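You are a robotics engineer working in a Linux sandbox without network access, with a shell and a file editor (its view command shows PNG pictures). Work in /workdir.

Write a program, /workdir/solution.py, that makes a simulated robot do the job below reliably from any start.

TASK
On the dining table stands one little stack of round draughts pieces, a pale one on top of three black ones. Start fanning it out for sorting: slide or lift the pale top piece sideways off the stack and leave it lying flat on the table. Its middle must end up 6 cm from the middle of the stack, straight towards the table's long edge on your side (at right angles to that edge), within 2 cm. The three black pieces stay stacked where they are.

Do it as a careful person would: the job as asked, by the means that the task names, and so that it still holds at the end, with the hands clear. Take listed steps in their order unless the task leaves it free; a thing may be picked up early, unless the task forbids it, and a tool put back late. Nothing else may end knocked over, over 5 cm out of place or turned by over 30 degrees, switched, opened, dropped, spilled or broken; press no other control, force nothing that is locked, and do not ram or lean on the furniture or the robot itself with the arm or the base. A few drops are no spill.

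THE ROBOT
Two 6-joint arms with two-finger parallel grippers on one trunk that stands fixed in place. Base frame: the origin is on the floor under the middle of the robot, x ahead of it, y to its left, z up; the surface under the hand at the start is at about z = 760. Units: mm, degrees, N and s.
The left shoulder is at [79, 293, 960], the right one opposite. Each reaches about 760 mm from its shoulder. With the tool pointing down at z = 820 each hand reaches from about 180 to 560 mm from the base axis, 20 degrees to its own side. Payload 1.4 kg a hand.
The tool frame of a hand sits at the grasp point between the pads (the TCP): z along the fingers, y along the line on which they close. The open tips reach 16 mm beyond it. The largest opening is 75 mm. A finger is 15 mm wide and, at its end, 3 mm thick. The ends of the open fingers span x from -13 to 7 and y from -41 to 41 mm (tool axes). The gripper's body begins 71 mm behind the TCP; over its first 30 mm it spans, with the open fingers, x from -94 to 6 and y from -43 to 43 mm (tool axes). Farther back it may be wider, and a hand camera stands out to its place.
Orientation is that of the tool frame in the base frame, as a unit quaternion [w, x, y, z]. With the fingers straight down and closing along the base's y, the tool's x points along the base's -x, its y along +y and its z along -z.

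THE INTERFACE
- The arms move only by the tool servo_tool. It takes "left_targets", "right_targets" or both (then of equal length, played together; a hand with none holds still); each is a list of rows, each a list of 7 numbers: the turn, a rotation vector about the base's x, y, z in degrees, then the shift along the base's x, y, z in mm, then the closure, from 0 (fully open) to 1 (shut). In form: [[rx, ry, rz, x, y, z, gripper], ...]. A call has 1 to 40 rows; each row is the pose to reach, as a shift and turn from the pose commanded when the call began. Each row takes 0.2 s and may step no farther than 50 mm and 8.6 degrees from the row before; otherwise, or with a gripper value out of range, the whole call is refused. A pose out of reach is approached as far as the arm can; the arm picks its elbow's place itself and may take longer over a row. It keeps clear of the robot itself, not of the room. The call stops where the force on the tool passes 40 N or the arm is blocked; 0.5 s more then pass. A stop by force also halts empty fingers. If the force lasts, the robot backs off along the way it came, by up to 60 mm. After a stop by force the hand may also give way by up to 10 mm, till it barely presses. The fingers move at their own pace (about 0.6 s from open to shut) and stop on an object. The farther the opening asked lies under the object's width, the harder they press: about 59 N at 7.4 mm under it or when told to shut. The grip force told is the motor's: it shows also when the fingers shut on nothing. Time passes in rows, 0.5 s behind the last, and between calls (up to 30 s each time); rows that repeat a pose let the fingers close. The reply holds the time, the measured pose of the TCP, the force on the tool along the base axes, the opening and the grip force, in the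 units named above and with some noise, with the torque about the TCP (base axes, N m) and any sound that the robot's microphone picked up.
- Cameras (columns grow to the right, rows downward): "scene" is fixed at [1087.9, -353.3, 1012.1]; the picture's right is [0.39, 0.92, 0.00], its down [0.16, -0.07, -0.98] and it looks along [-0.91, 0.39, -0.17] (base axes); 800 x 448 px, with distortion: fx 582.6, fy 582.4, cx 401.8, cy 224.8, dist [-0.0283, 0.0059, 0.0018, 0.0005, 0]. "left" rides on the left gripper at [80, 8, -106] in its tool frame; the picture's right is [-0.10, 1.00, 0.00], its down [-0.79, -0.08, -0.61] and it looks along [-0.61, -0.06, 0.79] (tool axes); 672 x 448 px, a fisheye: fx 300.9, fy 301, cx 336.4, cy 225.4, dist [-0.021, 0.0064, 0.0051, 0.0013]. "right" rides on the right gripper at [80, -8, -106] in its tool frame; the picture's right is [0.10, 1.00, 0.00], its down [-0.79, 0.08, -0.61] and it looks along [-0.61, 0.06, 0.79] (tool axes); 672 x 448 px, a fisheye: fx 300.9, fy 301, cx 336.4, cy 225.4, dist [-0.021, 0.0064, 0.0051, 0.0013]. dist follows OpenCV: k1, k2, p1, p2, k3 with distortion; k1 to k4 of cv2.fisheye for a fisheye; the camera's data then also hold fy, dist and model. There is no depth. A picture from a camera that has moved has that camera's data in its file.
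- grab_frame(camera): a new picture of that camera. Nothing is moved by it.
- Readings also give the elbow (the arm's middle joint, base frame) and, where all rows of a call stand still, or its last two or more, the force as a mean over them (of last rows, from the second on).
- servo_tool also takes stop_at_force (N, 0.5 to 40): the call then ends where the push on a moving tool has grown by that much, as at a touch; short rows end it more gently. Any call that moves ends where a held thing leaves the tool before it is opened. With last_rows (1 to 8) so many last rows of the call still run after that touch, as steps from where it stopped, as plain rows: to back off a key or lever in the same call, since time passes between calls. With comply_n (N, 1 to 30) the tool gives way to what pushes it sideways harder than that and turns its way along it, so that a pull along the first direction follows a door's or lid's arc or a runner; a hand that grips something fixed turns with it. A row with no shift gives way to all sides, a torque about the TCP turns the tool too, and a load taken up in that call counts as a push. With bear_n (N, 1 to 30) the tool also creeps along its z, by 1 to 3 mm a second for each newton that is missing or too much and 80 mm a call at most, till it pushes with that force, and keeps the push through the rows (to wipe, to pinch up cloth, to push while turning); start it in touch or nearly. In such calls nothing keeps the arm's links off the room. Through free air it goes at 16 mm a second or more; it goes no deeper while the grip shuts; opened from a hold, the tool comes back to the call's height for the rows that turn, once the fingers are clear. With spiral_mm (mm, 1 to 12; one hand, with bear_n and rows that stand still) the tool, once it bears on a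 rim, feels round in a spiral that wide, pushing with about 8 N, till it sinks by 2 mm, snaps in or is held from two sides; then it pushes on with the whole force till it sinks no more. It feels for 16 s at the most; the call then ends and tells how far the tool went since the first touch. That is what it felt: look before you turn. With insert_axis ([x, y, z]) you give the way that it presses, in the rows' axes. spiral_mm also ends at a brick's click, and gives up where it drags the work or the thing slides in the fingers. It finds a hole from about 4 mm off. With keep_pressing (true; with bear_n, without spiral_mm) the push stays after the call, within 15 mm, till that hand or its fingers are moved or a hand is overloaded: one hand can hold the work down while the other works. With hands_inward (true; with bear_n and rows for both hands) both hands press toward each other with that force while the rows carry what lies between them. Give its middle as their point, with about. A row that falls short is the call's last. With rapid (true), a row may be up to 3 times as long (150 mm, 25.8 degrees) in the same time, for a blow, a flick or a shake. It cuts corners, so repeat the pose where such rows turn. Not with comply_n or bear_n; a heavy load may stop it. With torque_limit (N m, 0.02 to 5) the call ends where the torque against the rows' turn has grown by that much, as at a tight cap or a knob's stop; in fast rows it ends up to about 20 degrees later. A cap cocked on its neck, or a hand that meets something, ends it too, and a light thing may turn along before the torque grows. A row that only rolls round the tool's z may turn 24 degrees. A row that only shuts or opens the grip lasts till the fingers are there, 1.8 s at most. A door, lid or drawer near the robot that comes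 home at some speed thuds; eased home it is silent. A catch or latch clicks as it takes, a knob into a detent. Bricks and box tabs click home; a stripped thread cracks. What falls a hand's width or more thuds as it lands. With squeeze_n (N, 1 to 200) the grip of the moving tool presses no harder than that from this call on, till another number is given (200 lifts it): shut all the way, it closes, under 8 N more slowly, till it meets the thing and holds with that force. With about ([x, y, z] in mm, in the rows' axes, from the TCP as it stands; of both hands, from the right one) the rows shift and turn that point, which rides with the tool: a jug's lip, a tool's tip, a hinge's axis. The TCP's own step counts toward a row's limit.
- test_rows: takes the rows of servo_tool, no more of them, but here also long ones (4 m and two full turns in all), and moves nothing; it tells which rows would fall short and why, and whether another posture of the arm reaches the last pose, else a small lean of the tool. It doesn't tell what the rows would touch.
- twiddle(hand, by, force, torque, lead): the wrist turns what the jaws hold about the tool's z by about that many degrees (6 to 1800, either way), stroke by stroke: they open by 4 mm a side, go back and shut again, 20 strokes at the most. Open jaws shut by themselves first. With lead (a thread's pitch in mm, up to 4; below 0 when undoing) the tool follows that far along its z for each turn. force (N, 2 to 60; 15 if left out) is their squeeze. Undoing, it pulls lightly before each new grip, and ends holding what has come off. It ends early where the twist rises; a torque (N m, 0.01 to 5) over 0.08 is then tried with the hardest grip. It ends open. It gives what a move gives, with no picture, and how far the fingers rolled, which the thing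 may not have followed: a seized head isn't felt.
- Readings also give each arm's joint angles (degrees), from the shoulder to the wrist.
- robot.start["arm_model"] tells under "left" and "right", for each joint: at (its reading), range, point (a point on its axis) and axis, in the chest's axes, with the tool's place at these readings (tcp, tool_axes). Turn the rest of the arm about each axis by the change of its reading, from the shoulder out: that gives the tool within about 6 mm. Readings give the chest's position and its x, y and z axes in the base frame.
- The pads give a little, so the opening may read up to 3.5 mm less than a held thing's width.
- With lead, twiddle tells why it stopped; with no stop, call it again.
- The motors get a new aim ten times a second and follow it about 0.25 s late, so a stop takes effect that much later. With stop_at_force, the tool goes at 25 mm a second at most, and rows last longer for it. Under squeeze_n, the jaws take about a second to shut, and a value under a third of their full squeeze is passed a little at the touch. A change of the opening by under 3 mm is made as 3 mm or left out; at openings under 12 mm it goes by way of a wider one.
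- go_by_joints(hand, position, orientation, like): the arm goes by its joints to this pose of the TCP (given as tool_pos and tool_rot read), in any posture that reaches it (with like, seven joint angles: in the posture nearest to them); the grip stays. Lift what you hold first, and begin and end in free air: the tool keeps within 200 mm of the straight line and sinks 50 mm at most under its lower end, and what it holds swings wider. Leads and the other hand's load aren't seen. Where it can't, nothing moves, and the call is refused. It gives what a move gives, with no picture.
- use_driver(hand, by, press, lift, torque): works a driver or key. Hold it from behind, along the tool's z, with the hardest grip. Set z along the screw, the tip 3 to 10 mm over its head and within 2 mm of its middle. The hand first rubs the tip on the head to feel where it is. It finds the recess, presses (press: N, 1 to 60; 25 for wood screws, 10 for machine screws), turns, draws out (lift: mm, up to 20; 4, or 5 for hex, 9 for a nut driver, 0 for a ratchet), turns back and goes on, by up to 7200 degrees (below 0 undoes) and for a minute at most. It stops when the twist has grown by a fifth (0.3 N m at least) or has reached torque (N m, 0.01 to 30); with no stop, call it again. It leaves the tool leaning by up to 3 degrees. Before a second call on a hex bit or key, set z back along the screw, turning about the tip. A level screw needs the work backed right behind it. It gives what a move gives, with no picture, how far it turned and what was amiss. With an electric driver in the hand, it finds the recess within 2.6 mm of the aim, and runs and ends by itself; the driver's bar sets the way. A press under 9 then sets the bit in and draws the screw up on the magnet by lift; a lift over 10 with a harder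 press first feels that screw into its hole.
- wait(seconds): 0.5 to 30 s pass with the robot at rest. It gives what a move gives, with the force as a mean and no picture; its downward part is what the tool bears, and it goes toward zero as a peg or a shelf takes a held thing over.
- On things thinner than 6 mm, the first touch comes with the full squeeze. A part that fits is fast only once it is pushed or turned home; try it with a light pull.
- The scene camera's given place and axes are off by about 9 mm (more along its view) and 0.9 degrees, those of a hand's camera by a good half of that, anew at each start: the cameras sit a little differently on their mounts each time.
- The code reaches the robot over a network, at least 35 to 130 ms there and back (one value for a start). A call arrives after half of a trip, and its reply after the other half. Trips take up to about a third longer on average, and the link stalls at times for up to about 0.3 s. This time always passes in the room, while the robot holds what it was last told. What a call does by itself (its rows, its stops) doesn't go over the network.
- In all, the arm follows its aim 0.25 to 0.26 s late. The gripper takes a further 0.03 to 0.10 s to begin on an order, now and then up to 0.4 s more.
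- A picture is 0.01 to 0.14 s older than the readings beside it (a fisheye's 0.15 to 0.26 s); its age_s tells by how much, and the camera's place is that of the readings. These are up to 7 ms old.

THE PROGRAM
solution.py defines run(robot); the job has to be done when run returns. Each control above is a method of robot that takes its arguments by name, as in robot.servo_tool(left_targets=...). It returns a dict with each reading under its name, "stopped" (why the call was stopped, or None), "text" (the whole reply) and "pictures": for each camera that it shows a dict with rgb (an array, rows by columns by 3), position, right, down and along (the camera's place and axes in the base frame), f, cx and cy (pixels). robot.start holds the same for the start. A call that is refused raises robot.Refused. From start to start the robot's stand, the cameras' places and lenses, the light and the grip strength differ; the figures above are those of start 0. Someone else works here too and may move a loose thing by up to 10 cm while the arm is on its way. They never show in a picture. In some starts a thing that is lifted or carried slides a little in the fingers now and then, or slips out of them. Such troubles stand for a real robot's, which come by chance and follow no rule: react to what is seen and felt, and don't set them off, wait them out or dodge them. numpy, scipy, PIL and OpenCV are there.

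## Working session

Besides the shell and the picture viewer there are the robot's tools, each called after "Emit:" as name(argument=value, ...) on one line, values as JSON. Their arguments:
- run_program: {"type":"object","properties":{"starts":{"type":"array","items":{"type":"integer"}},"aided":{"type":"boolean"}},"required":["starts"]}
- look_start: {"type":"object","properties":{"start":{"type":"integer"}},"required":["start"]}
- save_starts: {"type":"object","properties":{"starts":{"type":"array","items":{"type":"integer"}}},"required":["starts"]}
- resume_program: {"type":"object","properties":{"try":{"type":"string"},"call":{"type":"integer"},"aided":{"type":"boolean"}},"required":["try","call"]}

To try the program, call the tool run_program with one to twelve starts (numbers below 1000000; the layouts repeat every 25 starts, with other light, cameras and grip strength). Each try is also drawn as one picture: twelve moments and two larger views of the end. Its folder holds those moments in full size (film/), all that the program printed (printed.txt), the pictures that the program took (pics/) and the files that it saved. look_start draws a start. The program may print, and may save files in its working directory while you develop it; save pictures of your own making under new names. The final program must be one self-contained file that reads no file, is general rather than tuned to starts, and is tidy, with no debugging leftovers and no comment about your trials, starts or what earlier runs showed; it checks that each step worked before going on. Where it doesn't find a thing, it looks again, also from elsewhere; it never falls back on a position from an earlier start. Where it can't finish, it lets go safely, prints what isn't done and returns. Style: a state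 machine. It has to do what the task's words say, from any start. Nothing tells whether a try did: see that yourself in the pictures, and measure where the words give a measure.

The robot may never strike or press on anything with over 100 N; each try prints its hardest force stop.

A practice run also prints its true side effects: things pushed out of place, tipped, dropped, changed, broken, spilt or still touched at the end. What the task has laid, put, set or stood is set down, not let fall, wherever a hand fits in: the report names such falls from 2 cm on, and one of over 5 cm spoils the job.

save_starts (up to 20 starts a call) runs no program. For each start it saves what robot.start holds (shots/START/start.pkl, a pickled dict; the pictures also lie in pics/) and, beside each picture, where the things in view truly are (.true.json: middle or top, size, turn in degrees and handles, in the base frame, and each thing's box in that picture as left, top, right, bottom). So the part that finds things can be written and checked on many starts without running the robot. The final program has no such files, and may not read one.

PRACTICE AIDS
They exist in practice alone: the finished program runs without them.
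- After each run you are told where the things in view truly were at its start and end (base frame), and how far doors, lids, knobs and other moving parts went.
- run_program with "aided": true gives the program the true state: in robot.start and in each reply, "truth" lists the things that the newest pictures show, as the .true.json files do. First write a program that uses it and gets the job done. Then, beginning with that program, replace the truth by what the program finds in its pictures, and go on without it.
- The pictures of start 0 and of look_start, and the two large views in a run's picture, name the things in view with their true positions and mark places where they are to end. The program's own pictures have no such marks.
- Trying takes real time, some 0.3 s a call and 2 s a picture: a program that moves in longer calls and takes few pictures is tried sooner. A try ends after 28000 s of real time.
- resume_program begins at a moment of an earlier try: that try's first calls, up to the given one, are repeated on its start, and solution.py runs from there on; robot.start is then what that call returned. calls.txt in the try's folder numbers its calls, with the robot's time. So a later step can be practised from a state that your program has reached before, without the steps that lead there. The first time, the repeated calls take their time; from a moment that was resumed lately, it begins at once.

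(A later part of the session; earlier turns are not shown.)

View /workdir/v/a.png

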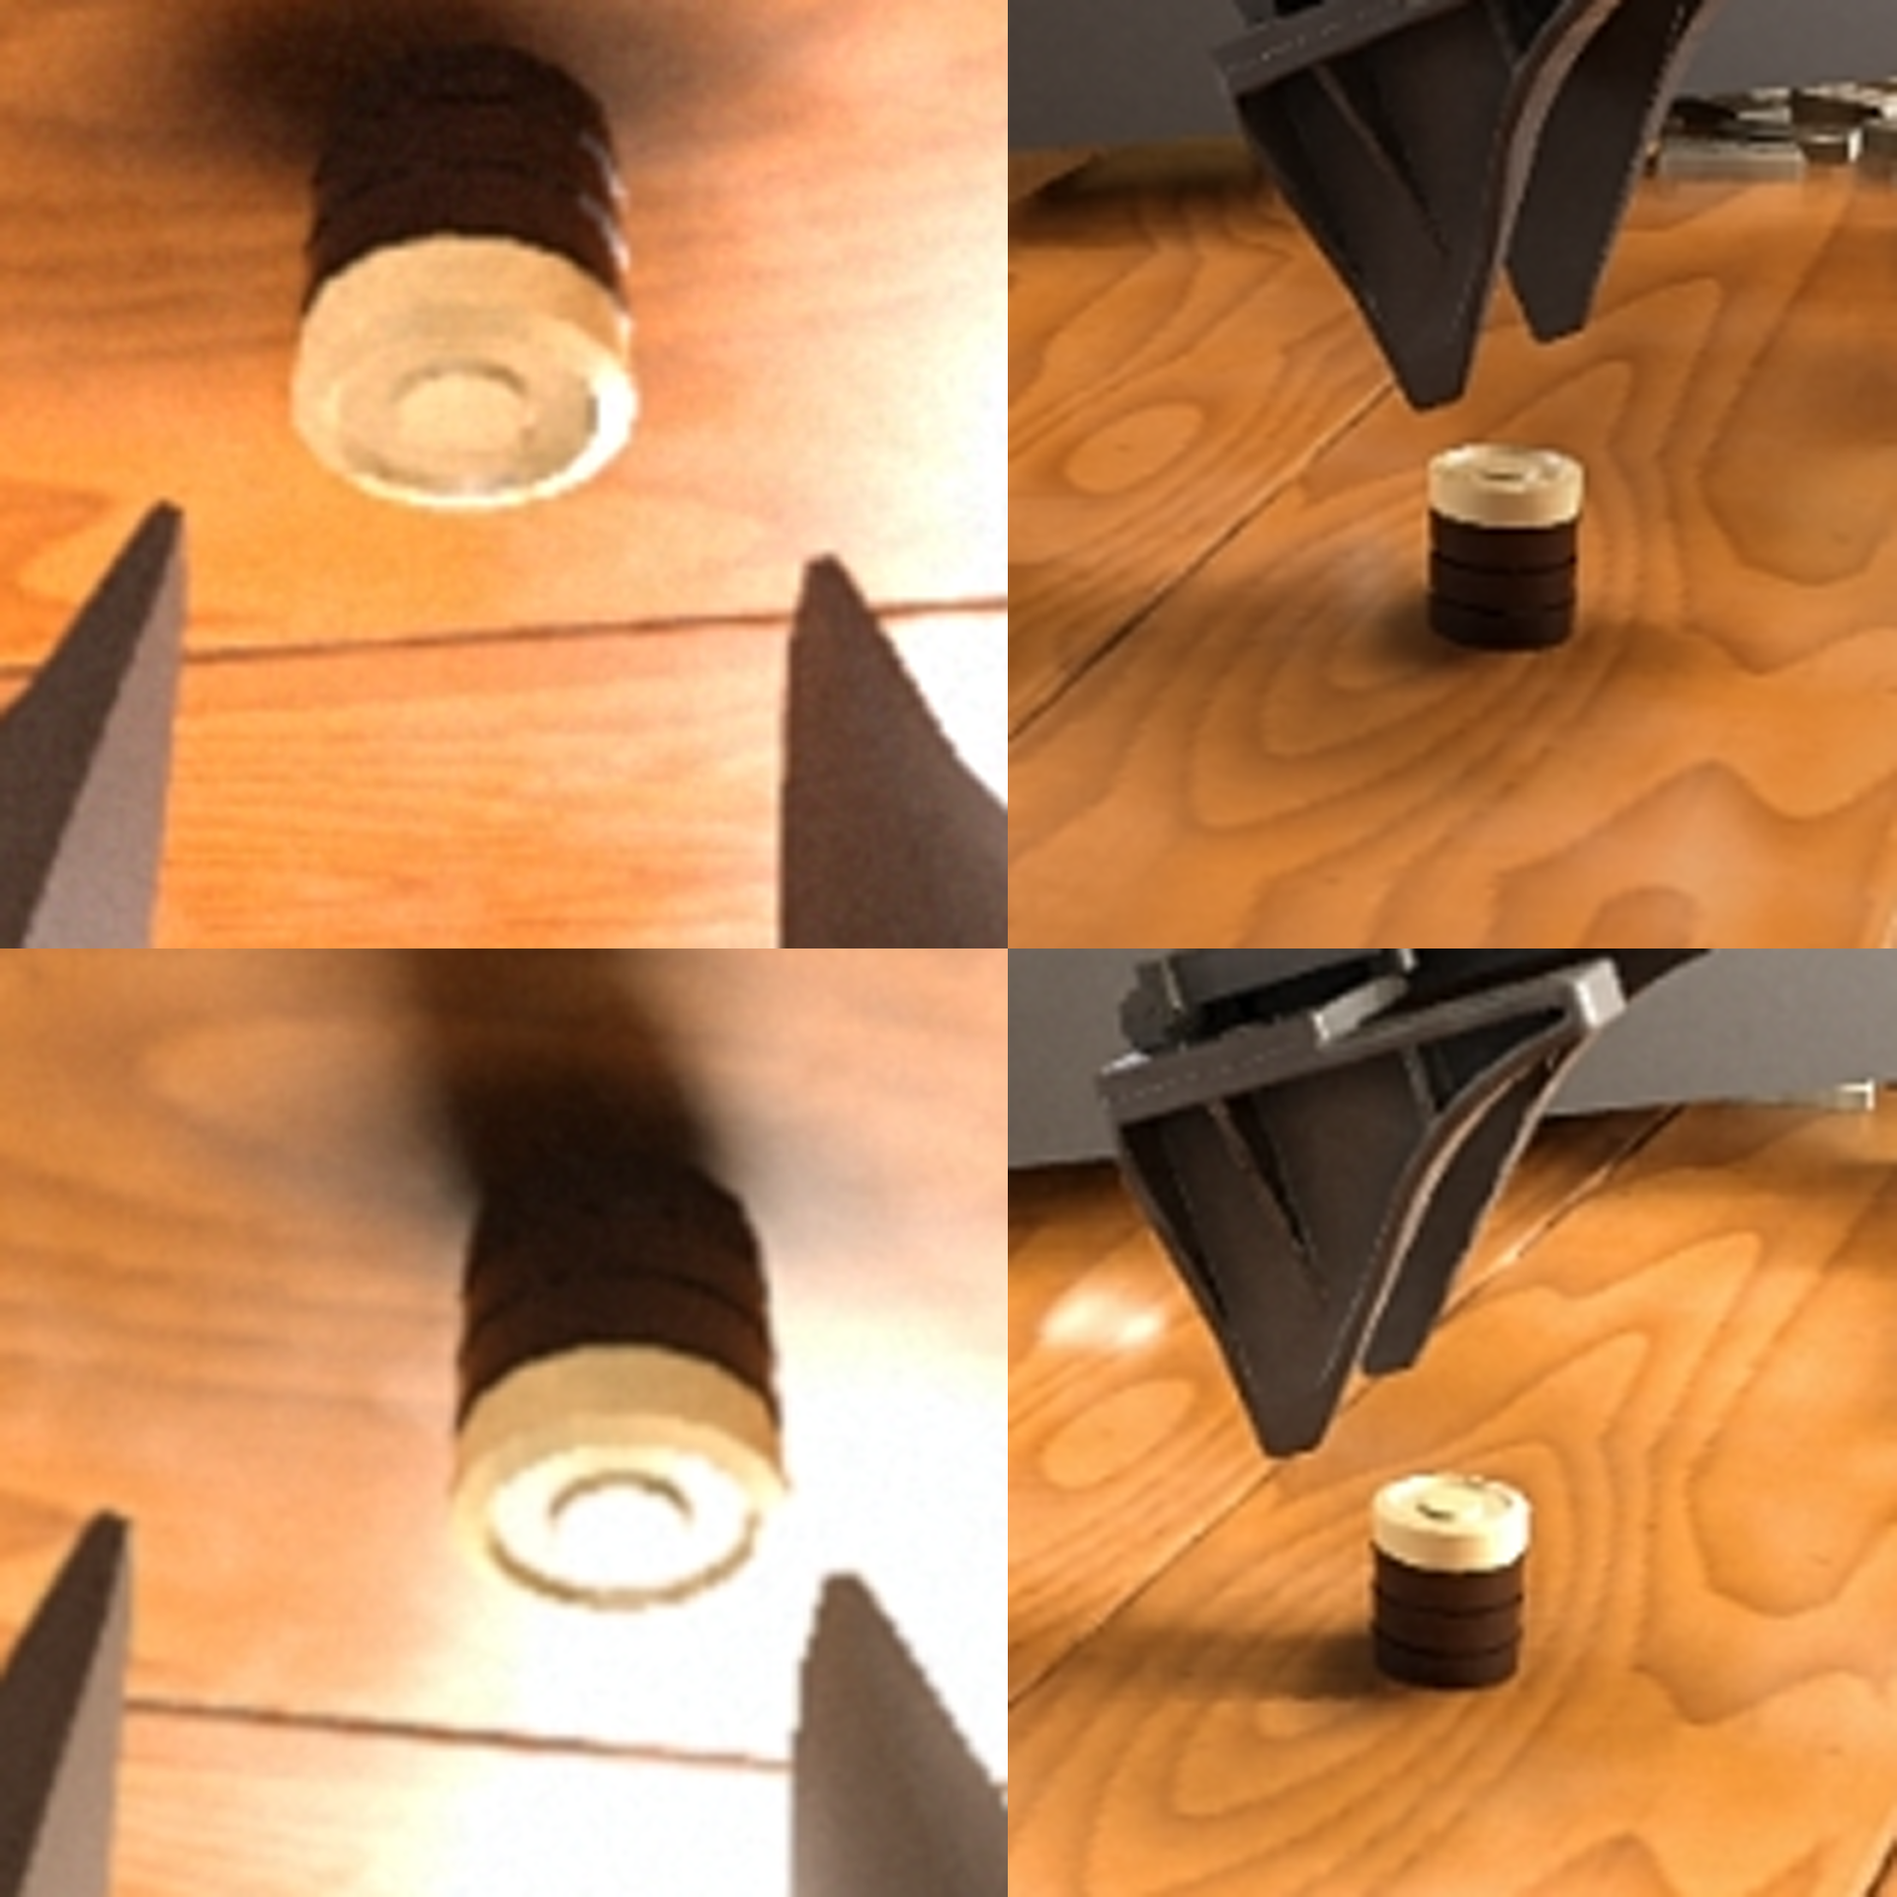

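```bash
cd /workdir; cat > solution.py <<'E'
import numpy as np, pickle, time
from scipy.spatial.transform import Rotation as Rot

def pose(r,h):
    q=r[h+'_tool_rot']; return np.array(r[h+'_tool_pos'],float), Rot.from_quat([*q[1:],q[0]])
def down(yaw,pitch): return Rot.from_euler('z',yaw,degrees=True)*Rot.from_euler('y',180-pitch,degrees=True)
def run(robot):
    log=[]
    r=robot.start; h='right'
    st=np.array([t for t in r['truth'] if t['name']=='pale draughts piece' and t['centre'][2]>785][0]['centre'])
    S={'r':r}
    def mv(p,R,g,step=25,hold=0,h='right',**k):
        p0,R0=pose(S['r'],h)
        d=p-p0; w=(R*R0.inv()).as_rotvec(degrees=True)
        n=int(max(1,np.ceil(np.linalg.norm(d)/step),np.ceil(np.linalg.norm(w)/6)))
        rows=[[*(w*(i+1)/n),*(d*(i+1)/n),g] for i in range(n)]
        rows+=[rows[-1]]*hold
        r=robot.servo_tool(**{h+'_targets':rows},**k); S['r']=r
        return r
    mv(np.array([280,380,990.]),down(10,0),0,h='left')
    yaw=np.degrees(np.arctan2(st[1]+300,st[0]-60))
    R=down(yaw,25)
    u=np.array([np.cos(np.radians(yaw)),np.sin(np.radians(yaw)),0]); v=np.array([-u[1],u[0],0]); B=np.array([u,v,[0,0,1]])
    p=np.array([st[0],st[1],880])-16*R.apply([0,0,1])
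    mv(p,R,0); mv(p,R,0)
    P0=pose(S['r'],h)[0]; C=np.zeros(3)
    def rel(steps,tag):
        nonlocal C
        rows=[[0,0,0,*(np.array(s)@B),0] for s in steps]
        r=robot.servo_tool(right_targets=rows); S['r']=r
        C=C+np.array(steps[-1]); q=B@(pose(r,h)[0]-P0)
        log.append((tag,C.copy(),q,r['right_joint angles'],r['right_wrist_force']))
        print(tag,np.round(C,1),np.round(q-C,1),r['right_joint angles'],r['right_wrist_force'])
    rel([[0,0,-10],[0,0,-20]],'big')
    for i in range(10): rel([[0,0,-1]],'dn1')
    for i in range(4): rel([[0,0,-3]],'dn3')
    for i in range(12): rel([[0,0,1]],'up1')
    for i in range(8): rel([[1,0,0]],'out1')
    for i in range(8): rel([[-1,0,0]],'in1')
    for i in range(8): rel([[0,1,0]],'lat1')
    for i in range(8): rel([[0,-1,0]],'lat-1')
    for i in range(4): rel([[0,0,0]],'still')
    for k in [0,-1,-1,-1,-1,2,2]:
        rel([[0,0,k+8],[0,0,k+12],[0,0,k+12],[0,0,k+9],[0,0,k+6],[0,0,k+4],[0,0,k+2],[0,0,k+1],[0,0,k],[0,0,k]],'hop')
    pickle.dump(log,open('log.pkl','wb'))
E
```

```text
(no output)
```

Emit:
run_program(starts=[0,1,2,3], aided=true)

```text
start 0: the program ran to its end; ended at 76 s after 73 calls; force stops 0; side effects: none; picture: runs/005_start0/film.png
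truly, at the start (base frame, mm): pale draughts piece middle [495.0, 14.0, 791.0], turned -135.0 degrees; dining table top [453.0, -42.0, 760.0], turned -135.0 degrees; dark draughts piece middle [495.0, 14.0, 782.0], turned -135.0 degrees; lighter trigger middle [303.0, 286.0, 789.0], slid to -0.0 (shut 0.0, open 4.0); long gas lighter middle [326.0, 270.0, 772.0], turned -35.0 degrees; dark draughts piece middle [495.0, 14.0, 773.0], turned -135.0 degrees; dark draughts piece middle [495.0, 14.0, 764.0], turned -135.0 degrees; three-two domino middle [136.0, 316.0, 764.0], turned -120.0 degrees; double-one domino middle [171.0, 378.0, 764.0], turned 134.0 degrees; five-one domino middle [116.0, 353.0, 764.0], turned -134.0 degrees; double-five domino middle [204.0, 440.0, 764.0], turned 121.0 degrees; double-blank domino middle [56.0, 286.0, 764.0], turned -11.0 degrees; two-blank domino middle [61.0, 322.0, 764.0], turned 169.0 degrees; three-one domino middle [159.0, 438.0, 764.0], turned 102.0 degrees; double-three domino middle [123.0, 411.0, 764.0], turned -85.0 degrees; six-blank domino middle [63.0, 364.0, 764.0], turned -178.0 degrees
truly, at the end (base frame, mm): pale draughts piece middle [495.0, 14.0, 791.0], turned -135.0 degrees; dining table top [453.0, -42.0, 760.0], turned -135.0 degrees; dark draughts piece middle [495.0, 14.0, 782.0], turned -135.0 degrees; dark draughts piece middle [495.0, 14.0, 773.0], turned -135.0 degrees; dark draughts piece middle [495.0, 14.0, 764.0], turned -135.0 degrees; lighter trigger middle [303.0, 286.0, 789.0], slid to -0.0 (shut 0.0, open 4.0); long gas lighter middle [326.0, 270.0, 772.0], turned -35.0 degrees; double-five domino middle [204.0, 440.0, 764.0], turned 121.0 degrees; double-one domino middle [171.0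, 378.0, 764.0], turned 134.0 degrees; three-one domino middle [159.0, 438.0, 764.0], turned 102.0 degrees; pale draughts piece middle [345.0, 536.0, 776.0], turned 139.0 degrees; two-one domino middle [189.0, 504.0, 764.0], turned 116.0 degrees; three-two domino middle [136.0, 316.0, 764.0], turned -120.0 degrees; double-three domino middle [123.0, 411.0, 764.0], turned -85.0 degrees; five-one domino middle [116.0, 353.0, 764.0], turned -134.0 degrees; one-blank domino middle [150.0, 502.0, 764.0], turned 107.0 degrees
truly, parts that move: lighter trigger slides from 0 (shut) to 4 (open) mm: -0 at the start, -0 to -0 on the way, -0 at the end
, -0.8]
lat1 [  0.   3. -30.] [  0.3  -1.7 -11.3] [35.9, 50.1, 0.0, 62.2, 43.2, 90.0, -0.4] [4.4, 3.8, -0.3]
lat1 [  0.   4. -30.] [ -0.2  -1.6 -11.8] [36.0, 50.0, 0.0, 62.4, 43.1, 90.0, -0.3] [6.4, 3.4, -0.2]
lat1 [  0.   5. -30.] [  0.   -1.9 -12.1] [36.1, 50.1, 0.0, 62.4, 43.0, 90.0, -0.2] [2.7, 0.1, 0.0]
lat1 [  0.   6. -30.] [ -0.3  -1.1 -12. ] [36.3, 49.9, 0.0, 62.7, 42.9, 90.0, -0.1] [5.6, 3.6, -0.5]
lat1 [  0.   7. -30.] [  0.   -1.  -12.4] [36.4, 50.0, 0.0, 62.7, 42.9, 90.0, 0.0] [0.5, -0.4, -0.9]
lat1 [  0.   8. -30.] [ -0.1  -0.9 -12.1] [36.5, 49.9, 0.0, 62.7, 42.9, 90.0, 0.1] [4.4, 2.7, -1.2]
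lat-1 [  0.   7. -30.] [ -0.1  -0.1 -12.1] [36.5, 50.0, 0.0, 62.6, 42.9, 90.0, 0.1] [3.3, 2.6, -0.3]
lat-1 [  0.   6. -30.] [ -0.    0.4 -12.1] [36.4, 50.0, 0.0, 62.6, 42.9, 90.0, 0.1] [1.2, 1.2, -0.6]
lat-1 [  0.   5. -30.] [  0.1  -0.  -12.2] [36.3, 50.0, 0.0, 62.6, 42.9, 90.0, 0.1] [1.0, 0.9, -0.6]
lat-1 [  0.   4. -30.] [  0.2   1.5 -12.1] [36.4, 50.0, 0.0, 62.6, 42.9, 90.0, 0.1] [1.8, 2.0, -0.8]
lat-1 [  0.   3. -30.] [  0.2   1.7 -12. ] [36.3, 49.9, 0.0, 62.6, 42.9, 90.0, 0.1] [2.3, 1.5, -0.5]
lat-1 [  0.   2. -30.] [  0.2   2.3 -12. ] [36.2, 49.9, 0.0, 62.6, 42.9, 90.0, 0.1] [2.7, 0.9, -0.8]
lat-1 [  0.   1. -30.] [  0.    3.3 -12. ] [36.2, 49.9, 0.0, 62.6, 42.9, 90.0, 0.0] [1.3, 0.9, 0.1]
lat-1 [  0.   0. -30.] [ -0.    3.2 -11.9] [36.1, 49.9, 0.0, 62.6, 42.9, 90.0, -0.1] [2.0, 1.6, -1.2]
still [  0.   0. -30.] [ -0.    3.2 -11.8] [36.1, 49.9, 0.0, 62.6, 42.9, 90.0, -0.1] [2.5, 3.8, -0.6]
still [  0.   0. -30.] [  0.1   3.2 -11.8] [36.1, 49.9, 0.0, 62.6, 42.9, 90.0, -0.1] [3.3, 2.9, -1.2]
still [  0.   0. -30.] [  0.    3.1 -11.7] [36.1, 49.9, 0.0, 62.6, 42.9, 90.0, -0.1] [2.3, 2.3, -0.5]
still [  0.   0. -30.] [  0.    3.1 -11.7] [36.1, 49.9, 0.0, 62.6, 42.9, 90.0, -0.1] [2.0, 3.3, -0.4]
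hop [  0.   0. -30.] [ 0.3  2.4 -8.9] [36.0, 49.6, 0.0, 62.6, 43.0, 90.0, -0.2] [4.5, 3.7, 0.4]
hop [  0.   0. -31.] [ 0.4  2.2 -7.2] [36.0, 49.6, 0.0, 62.4, 43.1, 90.0, -0.2] [0.4, 1.6, 0.2]
hop [  0.   0. -32.] [ 0.9  1.7 -6.7] [36.0, 49.6, 0.0, 62.7, 42.7, 90.0, -0.2] [2.9, 3.4, 0.8]
hop [  0.   0. -33.] [ 1.2  1.6 -5.2] [35.9, 49.6, 0.0, 62.7, 42.7, 90.0, -0.2] [3.1, 2.6, 0.2]
hop [  0.   0. -34.] [ 1.5  2.  -4.4] [36.0, 49.5, 0.0, 62.7, 42.6, 90.0, -0.2] [3.4, 2.1, 0.2]
hop [  0.   0. -32.] [ 1.   1.6 -6.5] [36.0, 49.5, 0.0, 62.8, 42.6, 90.0, -0.2] [4.2, 2.7, 0.7]
hop [  0.   0. -30.] [ 0.8  1.9 -7.3] [36.0, 49.5, 0.0, 62.4, 43.1, 90.0, -0.2] [3.7, 2.5, 0.0]

start 1: the program ran to its end; ended at 71 s after 73 calls; force stops 0; side effects: none; picture: runs/005_start1/film.png
truly, at the start (base frame, mm): pale draughts piece middle [424.0, 85.0, 791.0], turned -135.0 degrees; dining table top [382.0, 28.0, 760.0], turned -135.0 degrees; dark draughts piece middle [424.0, 85.0, 782.0], turned -135.0 degrees; dark draughts piece middle [424.0, 85.0, 773.0], turned -135.0 degrees; dark draughts piece middle [424.0, 85.0, 764.0], turned -135.0 degrees; lighter trigger middle [233.0, 357.0, 789.0], slid to -0.0 (shut 0.0, open 4.0); long gas lighter middle [256.0, 341.0, 772.0], turned -35.0 degrees; bread roll middle [661.0, -272.0, 791.0]; three-two domino middle [65.0, 387.0, 764.0], turned -120.0 degrees; double-one domino middle [100.0, 449.0, 764.0], turned 134.0 degrees; bread tray middle [742.0, -276.0, 782.0], turned -45.0 degrees; lantern wick knob middle [712.0, 108.0, 782.0], turned to 0.0 degrees (shut 0.0, open 120.0); double-five domino middle [133.0, 510.0, 764.0], turned 121.0 degrees; bread roll middle [781.0, -237.0, 791.0]; storm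 lantern globe middle [770.0, 148.0, 881.0], slid to -0.0 (shut 0.0, open 40.0); three-one domino middle [88.0, 509.0, 764.0], turned 102.0 degrees
truly, at the end (base frame, mm): pale draughts piece middle [424.0, 85.0, 791.0], turned -135.0 degrees; dining table top [382.0, 28.0, 760.0], turned -135.0 degrees; dark draughts piece middle [424.0, 85.0, 782.0], turned -135.0 degrees; dark draughts piece middle [424.0, 85.0, 773.0], turned -135.0 degrees; dark draughts piece middle [424.0, 85.0, 764.0], turned -135.0 degrees; lighter trigger middle [233.0, 357.0, 789.0], slid to -0.0 (shut 0.0, open 4.0); long gas lighter middle [256.0, 341.0, 772.0], turned -35.0 degrees; double-one domino middle [100.0, 449.0, 764.0], turned 134.0 degrees; double-five domino middle [133.0, 510.0, 764.0], turned 121.0 degrees; lantern wick knob middle [712.0, 108.0, 782.0], turned to 0.0 degrees (shut 0.0, open 120.0); pale draughts piece middle [275.0, 607.0, 776.0], turned 139.0 degrees; three-two domino middle [65.0, 387.0, 764.0], turned -120.0 degrees; three-one domino middle [88.0, 509.0, 764.0], turned 102.0 degrees; two-one domino middle [118.0, 574.0, 764.0], turned 116.0 degrees; pale draughts piece middle [271.0, 659.0, 776.0], turned -146.0 degrees; pale draughts piece middle [324.0, 663.0, 776.0], turned 162.0 degrees
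truly, parts that move: lighter trigger slides from 0 (shut) to 4 (open) mm: -0 at the start, -0 to -0 on the way, -0 at the end; lantern wick knob turns from 0 (shut) to 120 (open) degrees: 0 at the start, 0 to 0 on the way, 0 at the end; storm lantern globe slides from 0 (shut) to 40 (open) mm: -0 at the start, -0 to -0 on the way, -0 at the end
.4, -0.9]
lat1 [  0.   3. -30.] [ -4.1  -1.5 -11.3] [46.8, 47.8, 0.0, 66.5, 41.8, 90.0, -0.2] [-0.7, -1.3, -1.4]
lat1 [  0.   4. -30.] [ -4.   -1.4 -11.2] [46.9, 47.8, 0.0, 66.5, 41.8, 90.0, -0.2] [1.0, 1.3, -1.5]
lat1 [  0.   5. -30.] [ -4.1  -1.4 -11.3] [47.0, 47.8, 0.0, 66.5, 41.8, 90.0, -0.1] [2.7, 0.4, -1.8]
lat1 [  0.   6. -30.] [ -4.   -1.1 -11.1] [47.1, 47.8, 0.0, 66.5, 41.8, 90.0, 0.0] [1.5, 0.6, -1.5]
lat1 [  0.   7. -30.] [ -4.   -2.1 -11.1] [47.1, 47.8, 0.0, 66.5, 41.8, 90.0, 0.0] [1.9, 1.5, -0.9]
lat1 [  0.   8. -30.] [ -3.7  -2.2 -10.9] [47.2, 47.8, 0.0, 66.5, 41.8, 90.0, 0.1] [3.1, 4.3, 0.1]
lat-1 [  0.   7. -30.] [ -3.6  -1.6 -11.1] [47.2, 47.8, 0.0, 66.5, 41.7, 90.0, 0.0] [4.1, 4.0, -0.5]
lat-1 [  0.   6. -30.] [ -3.7  -0.9 -11.2] [47.1, 47.8, 0.0, 66.5, 41.7, 90.0, 0.0] [2.8, 3.5, 0.2]
lat-1 [  0.   5. -30.] [ -3.7  -0.7 -11.1] [47.1, 47.8, 0.0, 66.6, 41.7, 90.0, 0.0] [2.4, 2.3, 0.1]
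lat-1 [  0.   4. -30.] [ -3.5  -0.2 -11.1] [47.0, 47.8, 0.0, 66.6, 41.7, 90.0, 0.0] [1.9, 2.2, 0.0]
lat-1 [  0.   3. -30.] [ -3.5   0.6 -11.1] [47.0, 47.8, 0.0, 66.6, 41.7, 90.0, 0.0] [1.9, 2.3, -1.3]
lat-1 [  0.   2. -30.] [ -3.5   1.4 -11.1] [47.0, 47.8, 0.0, 66.6, 41.7, 90.0, 0.0] [1.2, 2.7, -0.9]
lat-1 [  0.   1. -30.] [ -3.7   1.8 -11. ] [46.9, 47.7, 0.0, 66.6, 41.7, 89.9, -0.1] [3.5, 4.6, -0.4]
lat-1 [  0.   0. -30.] [ -3.7   2.  -11. ] [46.8, 47.7, 0.0, 66.6, 41.7, 89.9, -0.1] [3.6, 4.1, -1.0]
still [  0.   0. -30.] [ -3.7   2.  -11. ] [46.8, 47.7, 0.0, 66.6, 41.7, 89.9, -0.1] [3.3, 4.6, -0.5]
still [  0.   0. -30.] [ -3.6   1.9 -11. ] [46.8, 47.7, 0.0, 66.6, 41.7, 89.9, -0.1] [3.8, 3.9, 0.4]
still [  0.   0. -30.] [ -3.6   1.9 -11. ] [46.8, 47.7, 0.0, 66.6, 41.6, 89.9, -0.1] [3.6, 3.8, 0.4]
still [  0.   0. -30.] [ -3.7   1.9 -10.9] [46.8, 47.7, 0.0, 66.6, 41.6, 89.9, -0.1] [3.9, 4.1, -0.4]
hop [  0.   0. -30.] [-3.9  1.  -9.1] [46.7, 47.5, 0.0, 66.6, 41.8, 89.9, -0.2] [3.7, 3.9, -0.1]
hop [  0.   0. -31.] [-2.6  1.1 -5.1] [46.7, 47.4, 0.0, 66.2, 42.0, 89.9, -0.2] [1.8, 3.4, 1.3]
hop [  0.   0. -32.] [-1.5  0.6 -3.1] [46.7, 47.3, 0.0, 66.1, 41.8, 89.9, -0.2] [1.6, 0.2, 0.6]
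hop [  0.   0. -33.] [-3.4  0.9 -6.6] [46.7, 47.4, 0.0, 67.0, 41.3, 89.9, -0.2] [2.9, 3.4, 0.0]
hop [  0.   0. -34.] [-1.4  0.9 -3.8] [46.7, 47.4, 0.0, 66.7, 41.1, 89.9, -0.2] [1.2, 1.5, 0.2]
hop [  0.   0. -32.] [-4.   0.6 -8.3] [46.7, 47.3, 0.0, 67.2, 41.2, 89.9, -0.3] [3.1, 3.5, 0.5]
hop [  0.   0. -30.] [-2.2  0.8 -4.4] [46.7, 47.3, 0.0, 66.0, 42.2, 89.9, -0.3] [2.8, 2.2, 0.4]

start 2: the program ran to its end; ended at 76 s after 73 calls; force stops 0; side effects: none; picture: runs/005_start2/film.png
truly, at the start (base frame, mm): pale draughts piece middle [460.0, 49.0, 791.0], turned -135.0 degrees; dining table top [417.0, -7.0, 760.0], turned -135.0 degrees; dark draughts piece middle [460.0, 49.0, 782.0], turned -135.0 degrees; lighter trigger middle [268.0, 321.0, 789.0], slid to -0.0 (shut 0.0, open 4.0); long gas lighter middle [291.0, 305.0, 772.0], turned -35.0 degrees; dark draughts piece middle [460.0, 49.0, 773.0], turned -135.0 degrees; dark draughts piece middle [460.0, 49.0, 764.0], turned -135.0 degrees; double-one domino middle [136.0, 413.0, 764.0], turned 134.0 degrees; bread roll middle [696.0, -308.0, 791.0]; double-five domino middle [168.0, 475.0, 764.0], turned 121.0 degrees; three-one domino middle [124.0, 474.0, 764.0], turned 102.0 degrees
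truly, at the end (base frame, mm): pale draughts piece middle [460.0, 49.0, 791.0], turned -135.0 degrees; dining table top [417.0, -7.0, 760.0], turned -135.0 degrees; dark draughts piece middle [460.0, 49.0, 782.0], turned -135.0 degrees; dark draughts piece middle [460.0, 49.0, 773.0], turned -135.0 degrees; dark draughts piece middle [460.0, 49.0, 764.0], turned -135.0 degrees; lighter trigger middle [268.0, 321.0, 789.0], slid to -0.0 (shut 0.0, open 4.0); long gas lighter middle [291.0, 305.0, 772.0], turned -35.0 degrees; double-five domino middle [168.0, 475.0, 764.0], turned 121.0 degrees; double-one domino middle [136.0, 413.0, 764.0], turned 134.0 degrees; pale draughts piece middle [310.0, 571.0, 776.0], turned 139.0 degrees; three-one domino middle [124.0, 474.0, 764.0], turned 102.0 degrees; two-one domino middle [154.0, 539.0, 764.0], turned 116.0 degrees; lantern wick knob middle [748.0, 72.0, 782.0], turned to 0.0 degrees (shut 0.0, open 120.0); one-blank domino middle [115.0, 537.0, 764.0], turned 107.0 degrees; pale draughts piece middle [306.0, 624.0, 776.0], turned -146.0 degrees; five-four domino middle [77.0, 512.0, 764.0], turned -80.0 degrees
truly, parts that move: lighter trigger slides from 0 (shut) to 4 (open) mm: -0 at the start, -0 to -0 on the way, -0 at the end; lantern wick knob turns from 0 (shut) to 120 (open) degrees: 0 at the start, 0 to 0 on the way, 0 at the end
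.2, 48.6, 0.0, 64.6, 42.9, 89.9, -0.4] [4.2, 3.5, -0.9]
lat1 [  0.   3. -30.] [-2.  -1.4 -9.1] [41.3, 48.6, 0.0, 64.6, 42.9, 89.9, -0.4] [4.5, 2.6, -0.6]
lat1 [  0.   4. -30.] [-1.9 -1.2 -9. ] [41.4, 48.6, 0.0, 64.7, 42.9, 89.9, -0.4] [4.2, 3.7, -0.7]
lat1 [  0.   5. -30.] [-1.8 -1.2 -9.1] [41.6, 48.6, 0.0, 64.7, 42.9, 89.9, -0.3] [3.3, 3.1, -1.2]
lat1 [  0.   6. -30.] [-2.  -0.8 -9. ] [41.7, 48.6, 0.0, 64.7, 42.9, 89.9, -0.2] [2.7, 2.8, 0.2]
lat1 [  0.   7. -30.] [-1.9 -1.7 -9. ] [41.7, 48.6, 0.0, 64.7, 42.9, 89.9, -0.3] [3.2, 3.2, -0.1]
lat1 [  0.   8. -30.] [-2.1 -0.6 -8.9] [41.9, 48.5, 0.0, 64.7, 42.9, 89.9, 0.0] [3.6, 1.6, -0.5]
lat-1 [  0.   7. -30.] [-2.1  0.  -8.8] [41.9, 48.5, 0.0, 64.7, 42.9, 89.9, -0.1] [3.9, 3.2, 0.1]
lat-1 [  0.   6. -30.] [-2.   0.1 -8.8] [41.8, 48.5, 0.0, 64.7, 42.9, 89.9, -0.1] [4.6, 3.3, -0.3]
lat-1 [  0.   5. -30.] [-2.   1.  -8.8] [41.8, 48.5, 0.0, 64.7, 42.9, 89.9, -0.1] [4.2, 4.3, -0.2]
lat-1 [  0.   4. -30.] [-1.9  1.5 -8.8] [41.7, 48.5, 0.0, 64.7, 42.9, 89.9, -0.1] [4.6, 4.5, 0.2]
lat-1 [  0.   3. -30.] [-1.8  1.8 -8.8] [41.6, 48.5, 0.0, 64.7, 42.9, 89.9, -0.1] [1.3, 1.4, -1.2]
lat-1 [  0.   2. -30.] [-1.8  2.1 -8.6] [41.6, 48.5, 0.0, 64.7, 42.8, 89.8, -0.2] [3.8, 4.3, 0.1]
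lat-1 [  0.   1. -30.] [-1.9  2.5 -8.6] [41.5, 48.5, 0.0, 64.7, 42.8, 89.8, -0.2] [3.0, 3.2, 0.1]
lat-1 [  0.   0. -30.] [-1.9  1.9 -8.8] [41.3, 48.5, 0.0, 64.7, 42.8, 89.8, -0.3] [1.1, 2.0, -1.6]
still [  0.   0. -30.] [-1.9  1.9 -8.7] [41.3, 48.5, 0.0, 64.7, 42.8, 89.8, -0.3] [1.5, 2.2, -0.5]
still [  0.   0. -30.] [-1.8  1.9 -8.7] [41.3, 48.5, 0.0, 64.7, 42.8, 89.8, -0.3] [1.1, 2.8, -1.0]
still [  0.   0. -30.] [-1.8  1.9 -8.6] [41.3, 48.5, 0.0, 64.7, 42.8, 89.8, -0.3] [1.3, 2.0, -1.0]
still [  0.   0. -30.] [-1.8  1.9 -8.6] [41.3, 48.5, 0.0, 64.7, 42.8, 89.8, -0.3] [1.1, 2.9, -1.0]
hop [  0.   0. -30.] [-0.9  1.1 -4.9] [41.3, 48.3, 0.0, 64.2, 43.2, 89.8, -0.4] [3.9, 3.1, 0.8]
hop [  0.   0. -31.] [-1.5  1.  -6.2] [41.2, 48.3, 0.0, 64.8, 42.7, 89.8, -0.4] [3.2, 3.9, -0.2]
hop [  0.   0. -32.] [-1.1  1.1 -4.4] [41.3, 48.2, 0.0, 64.7, 42.7, 89.8, -0.4] [3.4, 4.2, -0.1]
hop [  0.   0. -33.] [-1.1  1.  -4.9] [41.2, 48.2, 0.0, 65.1, 42.3, 89.8, -0.5] [3.7, 3.5, 0.5]
hop [  0.   0. -34.] [-0.1  0.6 -2.1] [41.2, 48.2, 0.0, 64.7, 42.5, 89.8, -0.5] [3.1, 3.4, 0.6]
hop [  0.   0. -32.] [-0.2  1.2 -3.1] [41.3, 48.2, 0.0, 64.5, 42.8, 89.8, -0.5] [4.0, 2.3, 1.3]
hop [  0.   0. -30.] [-1.5  1.2 -5. ] [41.2, 48.1, 0.0, 64.6, 43.0, 89.8, -0.5] [4.1, 2.8, 0.6]

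start 3: the program ran to its end; ended at 75 s after 73 calls; force stops 0; side effects: none; picture: runs/005_start3/film.png
truly, at the start (base frame, mm): pale draughts piece middle [495.0, 14.0, 791.0], turned -135.0 degrees; dining table top [453.0, -42.0, 760.0], turned -135.0 degrees; dark draughts piece middle [495.0, 14.0, 782.0], turned -135.0 degrees; lighter trigger middle [303.0, 286.0, 789.0], slid to -0.0 (shut 0.0, open 4.0); dark draughts piece middle [495.0, 14.0, 773.0], turned -135.0 degrees; dark draughts piece middle [495.0, 14.0, 764.0], turned -135.0 degrees; long gas lighter middle [326.0, 270.0, 772.0], turned -35.0 degrees; three-two domino middle [136.0, 316.0, 764.0], turned -120.0 degrees; double-one domino middle [171.0, 378.0, 764.0], turned 134.0 degrees; double-blank domino middle [56.0, 286.0, 764.0], turned -11.0 degrees; five-one domino middle [116.0, 353.0, 764.0], turned -134.0 degrees; two-blank domino middle [61.0, 322.0, 764.0], turned 169.0 degrees; double-five domino middle [204.0, 440.0, 764.0], turned 121.0 degrees; six-blank domino middle [63.0, 364.0, 764.0], turned -178.0 degrees; double-three domino middle [123.0, 411.0, 764.0], turned -85.0 degrees; three-one domino middle [159.0, 438.0, 764.0], turned 102.0 degrees
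truly, at the end (base frame, mm): pale draughts piece middle [495.0, 14.0, 791.0], turned -135.0 degrees; dining table top [453.0, -42.0, 760.0], turned -135.0 degrees; dark draughts piece middle [495.0, 14.0, 782.0], turned -135.0 degrees; dark draughts piece middle [495.0, 14.0, 773.0], turned -135.0 degrees; dark draughts piece middle [495.0, 14.0, 764.0], turned -135.0 degrees; lighter trigger middle [303.0, 286.0, 789.0], slid to -0.0 (shut 0.0, open 4.0); long gas lighter middle [326.0, 270.0, 772.0], turned -35.0 degrees; double-five domino middle [204.0, 440.0, 764.0], turned 121.0 degrees; double-one domino middle [171.0, 378.0, 764.0], turned 134.0 degrees; three-one domino middle [159.0, 438.0, 764.0], turned 102.0 degrees; pale draughts piece middle [345.0, 536.0, 776.0], turned 139.0 degrees; two-one domino middle [189.0, 504.0, 764.0], turned 116.0 degrees; double-three domino middle [123.0, 411.0, 764.0], turned -85.0 degrees; three-two domino middle [136.0, 316.0, 764.0], turned -120.0 degrees; five-one domino middle [116.0, 353.0, 764.0], turned -134.0 degrees; pale draughts piece middle [342.0, 589.0, 776.0], turned -146.0 degrees
truly, parts that move: lighter trigger slides from 0 (shut) to 4 (open) mm: -0 at the start, -0 to -0 on the way, -0 at the end
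[  0.   3. -30.] [  0.2  -0.7 -10.6] [36.1, 50.4, 0.0, 61.8, 44.1, 90.1, -0.2] [6.0, 4.3, -0.2]
lat1 [  0.   4. -30.] [  0.   -0.7 -11.6] [36.2, 50.4, 0.0, 62.0, 44.0, 90.1, -0.1] [6.8, 3.3, -0.7]
lat1 [  0.   5. -30.] [ -0.   -1.6 -11.6] [36.2, 50.4, 0.0, 62.0, 44.0, 90.1, -0.1] [6.3, 3.9, -0.1]
lat1 [  0.   6. -30.] [ -0.1  -1.2 -11.7] [36.4, 50.4, 0.0, 62.0, 44.0, 90.1, -0.1] [4.1, 1.9, -0.4]
lat1 [  0.   7. -30.] [ -0.3  -1.5 -11.6] [36.5, 50.3, 0.0, 62.2, 43.8, 90.2, 0.0] [6.3, 5.1, 0.5]
lat1 [  0.   8. -30.] [ -0.4  -1.  -11.9] [36.6, 50.3, 0.0, 62.3, 43.8, 90.2, 0.1] [2.0, 0.8, -0.3]
lat-1 [  0.   7. -30.] [ -0.4  -0.2 -11.9] [36.6, 50.3, 0.0, 62.3, 43.8, 90.1, 0.0] [-1.3, -0.9, -1.0]
lat-1 [  0.   6. -30.] [ -0.4   0.5 -11.8] [36.6, 50.3, 0.0, 62.3, 43.8, 90.1, 0.0] [-0.6, 0.1, -1.6]
lat-1 [  0.   5. -30.] [ -0.4  -0.  -11.8] [36.4, 50.3, 0.0, 62.3, 43.8, 90.1, 0.0] [-2.5, -0.7, -2.0]
lat-1 [  0.   4. -30.] [ -0.3   1.  -11.5] [36.4, 50.2, 0.0, 62.3, 43.8, 90.1, 0.0] [2.9, 2.7, -0.8]
lat-1 [  0.   3. -30.] [ -0.2   1.6 -11.5] [36.4, 50.2, 0.0, 62.3, 43.8, 90.1, 0.0] [2.4, 1.0, -0.3]
lat-1 [  0.   2. -30.] [ -0.2   2.1 -11.6] [36.3, 50.2, 0.0, 62.3, 43.8, 90.1, 0.0] [1.8, 2.1, -1.1]
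lat-1 [  0.   1. -30.] [  0.    2.8 -10.7] [36.3, 50.2, 0.0, 62.2, 43.8, 90.1, 0.0] [-1.4, -1.3, -1.3]
lat-1 [  0.   0. -30.] [  0.1   2.5 -10.5] [36.1, 50.2, 0.0, 62.2, 43.8, 90.1, -0.2] [-1.1, -0.8, -1.6]
still [  0.   0. -30.] [  0.2   2.5 -10.5] [36.1, 50.2, 0.0, 62.2, 43.8, 90.1, -0.2] [-0.3, 0.5, -0.2]
still [  0.   0. -30.] [  0.2   2.5 -10.4] [36.1, 50.2, 0.0, 62.2, 43.8, 90.1, -0.2] [-0.7, 0.1, -1.1]
still [  0.   0. -30.] [  0.3   2.4 -10.3] [36.1, 50.2, 0.0, 62.2, 43.8, 90.1, -0.2] [-0.6, -0.1, -1.7]
still [  0.   0. -30.] [  0.2   2.5 -10.1] [36.2, 50.2, 0.0, 62.2, 43.8, 90.1, -0.2] [1.7, 2.6, -1.5]
hop [  0.   0. -30.] [ 2.1  1.8 -6.7] [36.1, 50.2, 0.0, 61.4, 44.3, 90.1, -0.3] [3.6, 2.3, 1.9]
hop [  0.   0. -31.] [ 1.6  1.9 -7.1] [36.1, 50.2, 0.0, 61.7, 44.0, 90.1, -0.3] [4.7, 4.1, 0.4]
hop [  0.   0. -32.] [ 1.1  1.4 -6.7] [36.1, 50.2, 0.0, 61.9, 43.9, 90.1, -0.3] [3.9, 3.6, 0.1]
hop [  0.   0. -33.] [ 1.2  1.6 -7.1] [36.1, 50.2, 0.0, 62.2, 43.6, 90.1, -0.3] [4.0, 2.2, 1.1]
hop [  0.   0. -34.] [ 1.8  1.8 -6.1] [36.1, 50.2, 0.0, 62.3, 43.4, 90.1, -0.3] [3.8, 2.4, 0.6]
hop [  0.   0. -32.] [ 1.5  1.4 -6.3] [36.0, 50.1, 0.0, 61.9, 43.9, 90.1, -0.3] [4.2, 3.5, 0.1]
hop [  0.   0. -30.] [ 0.3  1.5 -8.3] [36.0, 50.0, 0.0, 62.0, 44.1, 90.1, -0.3] [4.1, 3.9, 1.0]
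```

```bash
cd /workdir; python3 -c "import matplotlib; print(matplotlib.__version__)"; python3 - <<'E'
import pickle,numpy as np
Ls=[pickle.load(open(f'runs/005_start{s}/log.pkl','rb')) for s in range(4)]
for i in range(44):
    print(Ls[0][i][0].ljust(5),Ls[0][i][1][[0,2]],' | '.join('%5.1f %5.1f j %4.1f %4.1f %4.1f'%(L[i][2][0],L[i][2][2],L[i][3][1],L[i][3][3],L[i][3][4]) for L in Ls))
E
```

```text
big   [  0. -20.]   3.3 -15.6 j 48.0 60.6 45.2 |  -0.2 -17.6 j 46.2 64.3 44.0 |   0.7 -13.5 j 46.6 62.8 45.2 |   3.8 -16.0 j 48.5 60.1 46.0
dn1   [  0. -21.]   3.3 -16.1 j 48.0 60.6 45.1 |  -0.3 -19.3 j 46.2 64.7 43.7 |   0.7 -15.9 j 46.8 62.8 45.1 |   3.3 -18.2 j 48.5 60.4 45.7
dn1   [  0. -22.]   3.3 -18.3 j 48.3 60.6 45.0 |  -1.2 -21.1 j 46.2 65.1 43.5 |   1.0 -16.8 j 46.8 63.1 44.7 |   3.8 -18.6 j 48.6 60.5 45.6
dn1   [  0. -23.]   2.9 -20.3 j 48.2 61.1 44.6 |  -2.0 -23.4 j 46.2 65.6 43.1 |   1.0 -17.0 j 46.8 63.1 44.7 |   3.4 -20.4 j 48.6 60.8 45.3
dn1   [  0. -24.]   2.9 -21.0 j 48.3 61.3 44.4 |  -2.1 -23.6 j 46.2 65.6 43.1 |   1.3 -18.3 j 46.8 63.3 44.3 |   3.6 -21.2 j 48.6 61.0 45.0
dn1   [  0. -25.]   2.8 -21.9 j 48.4 61.2 44.4 |  -2.1 -24.3 j 46.2 65.7 42.9 |   1.1 -19.2 j 46.9 63.5 44.2 |   4.0 -21.5 j 48.6 61.0 44.9
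dn1   [  0. -26.]   3.8 -22.1 j 48.3 61.4 44.0 |  -1.7 -24.7 j 46.2 65.8 42.7 |   1.3 -19.6 j 46.9 63.6 44.0 |   3.9 -21.5 j 48.6 61.0 44.9
dn1   [  0. -27.]   3.3 -23.5 j 48.3 61.7 43.8 |  -1.2 -24.7 j 46.3 65.8 42.5 |   1.3 -21.1 j 47.1 63.6 43.9 |   4.1 -22.2 j 48.7 61.1 44.7
dn1   [  0. -28.]   3.2 -24.2 j 48.3 61.9 43.6 |  -1.2 -24.7 j 46.3 65.9 42.5 |   1.5 -22.0 j 47.1 63.8 43.7 |   4.3 -22.9 j 48.7 61.3 44.5
dn1   [  0. -29.]   2.7 -25.8 j 48.6 61.8 43.6 |  -1.5 -27.2 j 46.3 66.3 42.0 |   0.9 -25.6 j 47.1 64.4 43.0 |   3.2 -25.1 j 48.7 61.7 44.2
dn1   [  0. -30.]   3.2 -25.7 j 48.5 61.9 43.5 |  -1.5 -28.8 j 46.3 66.6 41.7 |   1.3 -25.5 j 47.1 64.5 42.9 |   3.3 -27.1 j 48.8 62.1 43.8
dn3   [  0. -33.]   2.5 -30.5 j 48.5 62.9 42.7 |  -1.1 -29.8 j 46.4 66.9 41.3 |   2.3 -26.7 j 47.2 64.6 42.6 |   3.8 -28.5 j 48.8 62.3 43.4
dn3   [  0. -36.]   3.4 -31.6 j 48.6 63.1 42.1 |  -0.9 -32.6 j 46.5 67.3 40.7 |   1.4 -29.6 j 47.3 65.3 41.9 |   4.2 -30.5 j 49.0 62.5 43.0
dn3   [  0. -39.]   3.4 -35.7 j 48.9 63.5 41.5 |  -0.6 -34.7 j 46.7 67.4 40.4 |   1.7 -32.3 j 47.4 65.7 41.4 |   3.5 -35.2 j 49.1 63.2 42.2
dn3   [  0. -42.]   4.0 -38.1 j 49.1 63.7 41.0 |  -1.0 -38.0 j 46.8 67.9 39.7 |   0.9 -37.6 j 47.6 66.3 40.7 |   4.3 -37.0 j 49.2 63.5 41.6
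up1   [  0. -41.]   4.0 -37.9 j 49.1 63.7 41.0 |  -1.1 -38.0 j 46.8 68.0 39.8 |   0.8 -37.3 j 47.6 66.3 40.7 |   4.2 -37.0 j 49.2 63.5 41.7
up1   [  0. -40.]   3.9 -38.1 j 49.1 63.8 41.0 |  -1.1 -38.0 j 46.8 68.0 39.8 |   0.9 -37.3 j 47.6 66.3 40.7 |   4.2 -36.7 j 49.2 63.5 41.7
up1   [  0. -39.]   4.0 -38.2 j 49.1 63.7 41.0 |  -1.2 -38.1 j 46.8 68.0 39.8 |   0.8 -37.3 j 47.6 66.3 40.7 |   4.1 -37.0 j 49.2 63.5 41.7
up1   [  0. -38.]   4.0 -38.0 j 49.1 63.7 41.0 |  -1.2 -38.1 j 46.8 68.0 39.8 |   0.8 -37.3 j 47.6 66.3 40.7 |   4.1 -36.9 j 49.2 63.5 41.7
up1   [  0. -37.]   3.4 -38.8 j 49.1 63.7 41.3 |  -1.1 -37.9 j 46.8 67.9 39.9 |   0.6 -37.3 j 47.6 66.3 40.8 |   3.9 -37.0 j 49.2 63.5 41.8
up1   [  0. -36.]   3.0 -38.8 j 49.1 63.7 41.4 |  -1.1 -38.0 j 46.8 67.9 39.9 |   0.3 -36.9 j 47.6 66.3 40.9 |   3.5 -36.9 j 49.2 63.5 41.9
up1   [  0. -35.]   2.7 -38.3 j 49.1 63.7 41.4 |  -1.5 -37.1 j 46.8 67.7 40.2 |   0.1 -36.2 j 47.6 66.1 41.2 |   2.3 -37.4 j 49.2 63.6 42.2
up1   [  0. -34.]   2.2 -37.6 j 49.1 63.4 41.8 |  -1.6 -37.1 j 46.8 67.7 40.2 |   0.6 -34.5 j 47.6 65.7 41.4 |   2.0 -37.2 j 49.2 63.5 42.2
up1   [  0. -33.]   2.1 -37.2 j 49.1 63.4 41.9 |  -1.9 -37.3 j 46.8 67.7 40.3 |   0.1 -34.2 j 47.6 65.5 41.8 |   1.7 -37.4 j 49.2 63.5 42.4
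up1   [  0. -32.]   2.0 -36.5 j 49.1 63.2 42.1 |  -2.4 -36.8 j 46.8 67.6 40.6 |   0.4 -33.7 j 47.6 65.4 41.8 |   1.2 -37.2 j 49.2 63.5 42.5
up1   [  0. -31.]   1.9 -36.4 j 49.1 63.1 42.2 |  -2.2 -36.4 j 46.8 67.5 40.6 |   0.3 -33.4 j 47.6 65.4 41.9 |   1.1 -36.2 j 49.2 63.2 42.8
up1   [  0. -30.]   2.5 -34.6 j 49.1 62.7 42.5 |  -2.9 -36.5 j 46.7 67.5 40.8 |  -0.1 -33.4 j 47.6 65.4 42.0 |   1.0 -35.2 j 49.2 63.1 43.0
out1  [  1. -30.]   3.5 -33.3 j 49.2 62.3 42.7 |  -2.1 -34.1 j 46.8 67.0 41.2 |   0.1 -32.0 j 47.6 65.0 42.3 |   2.4 -32.8 j 49.2 62.5 43.3
out1  [  2. -30.]   4.7 -31.4 j 49.3 61.8 43.0 |  -0.1 -30.7 j 46.8 66.3 41.5 |   1.9 -29.7 j 47.6 64.5 42.5 |   4.3 -29.7 j 49.3 61.7 43.7
out1  [  3. -30.]   4.7 -31.2 j 49.2 61.8 43.0 |  -0.1 -30.7 j 46.8 66.3 41.5 |   2.7 -28.2 j 47.7 64.1 42.8 |   5.7 -29.7 j 49.5 61.2 43.9
out1  [  4. -30.]   6.4 -30.1 j 49.6 61.0 43.4 |   1.3 -30.6 j 47.1 65.8 41.6 |   4.0 -27.0 j 47.9 63.5 43.1 |   5.8 -29.6 j 49.5 61.2 43.9
out1  [  5. -30.]   7.9 -29.8 j 49.9 60.3 43.7 |   1.7 -30.1 j 47.1 65.5 41.8 |   5.8 -27.4 j 48.5 62.5 43.5 |   7.8 -29.3 j 50.2 60.1 44.4
out1  [  6. -30.]   8.7 -30.5 j 50.2 59.9 43.8 |   3.3 -29.9 j 47.6 64.7 42.2 |   6.7 -27.0 j 48.6 62.1 43.7 |   7.6 -30.5 j 50.3 60.1 44.4
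out1  [  7. -30.]   9.7 -30.3 j 50.5 59.3 44.0 |   4.6 -30.3 j 47.9 64.2 42.4 |   7.6 -26.8 j 48.8 61.8 43.7 |   9.5 -29.9 j 50.6 59.4 44.6
out1  [  8. -30.]  11.4 -30.1 j 51.1 58.3 44.5 |   6.0 -29.7 j 48.2 63.5 42.7 |   9.1 -27.7 j 49.3 61.1 44.0 |  11.1 -30.0 j 51.1 58.5 45.0
in1   [  7. -30.]  11.3 -30.0 j 51.0 58.4 44.5 |   5.8 -30.5 j 48.3 63.5 42.7 |   9.1 -27.5 j 49.3 61.1 44.0 |  11.2 -29.6 j 51.1 58.5 45.0
in1   [  6. -30.]  10.7 -30.3 j 51.0 58.6 44.5 |   5.9 -30.4 j 48.3 63.5 42.7 |   7.4 -29.4 j 49.3 61.5 43.9 |  11.1 -29.9 j 51.1 58.4 45.0
in1   [  5. -30.]   8.9 -33.2 j 50.9 59.1 44.3 |   5.3 -30.9 j 48.3 63.6 42.7 |   7.3 -29.6 j 49.3 61.5 43.9 |   8.7 -32.7 j 51.1 58.9 45.0
in1   [  4. -30.]   6.7 -36.1 j 50.9 59.8 44.1 |   2.3 -34.3 j 48.3 64.3 42.7 |   6.0 -31.3 j 49.3 61.9 43.9 |   5.9 -37.9 j 51.2 59.9 44.6
in1   [  3. -30.]   5.4 -38.0 j 50.9 60.2 44.0 |   1.8 -35.4 j 48.3 64.3 42.7 |   3.1 -34.7 j 49.2 62.6 43.8 |   5.0 -38.8 j 51.1 60.2 44.5
in1   [  2. -30.]   4.1 -39.6 j 50.8 60.6 43.9 |  -0.5 -38.0 j 48.3 65.0 42.5 |   3.1 -34.8 j 49.2 62.6 43.8 |   2.6 -41.8 j 51.1 60.8 44.3
in1   [  1. -30.]   2.2 -41.3 j 50.6 61.3 43.5 |  -3.3 -42.4 j 48.2 66.0 42.1 |   0.5 -38.0 j 49.1 63.4 43.5 |   2.7 -41.5 j 51.0 60.9 44.3
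in1   [  0. -30.]   0.5 -41.2 j 50.2 62.0 43.4 |  -3.7 -41.6 j 47.9 66.4 41.8 |  -1.0 -38.6 j 48.8 64.2 43.1 |   1.4 -40.5 j 50.6 61.4 44.3
lat1  [  0. -30.]   0.3 -41.7 j 50.2 62.1 43.3 |  -4.1 -41.2 j 47.8 66.5 41.8 |  -2.1 -39.4 j 48.6 64.6 42.9 |   1.4 -40.6 j 50.6 61.4 44.3Traceback (most recent call last):
  File "<string>", line 1, in <module>
    import matplotlib; print(matplotlib.__version__)
    ^^^^^^^^^^^^^^^^^
ModuleNotFoundError: No module named 'matplotlib'
```

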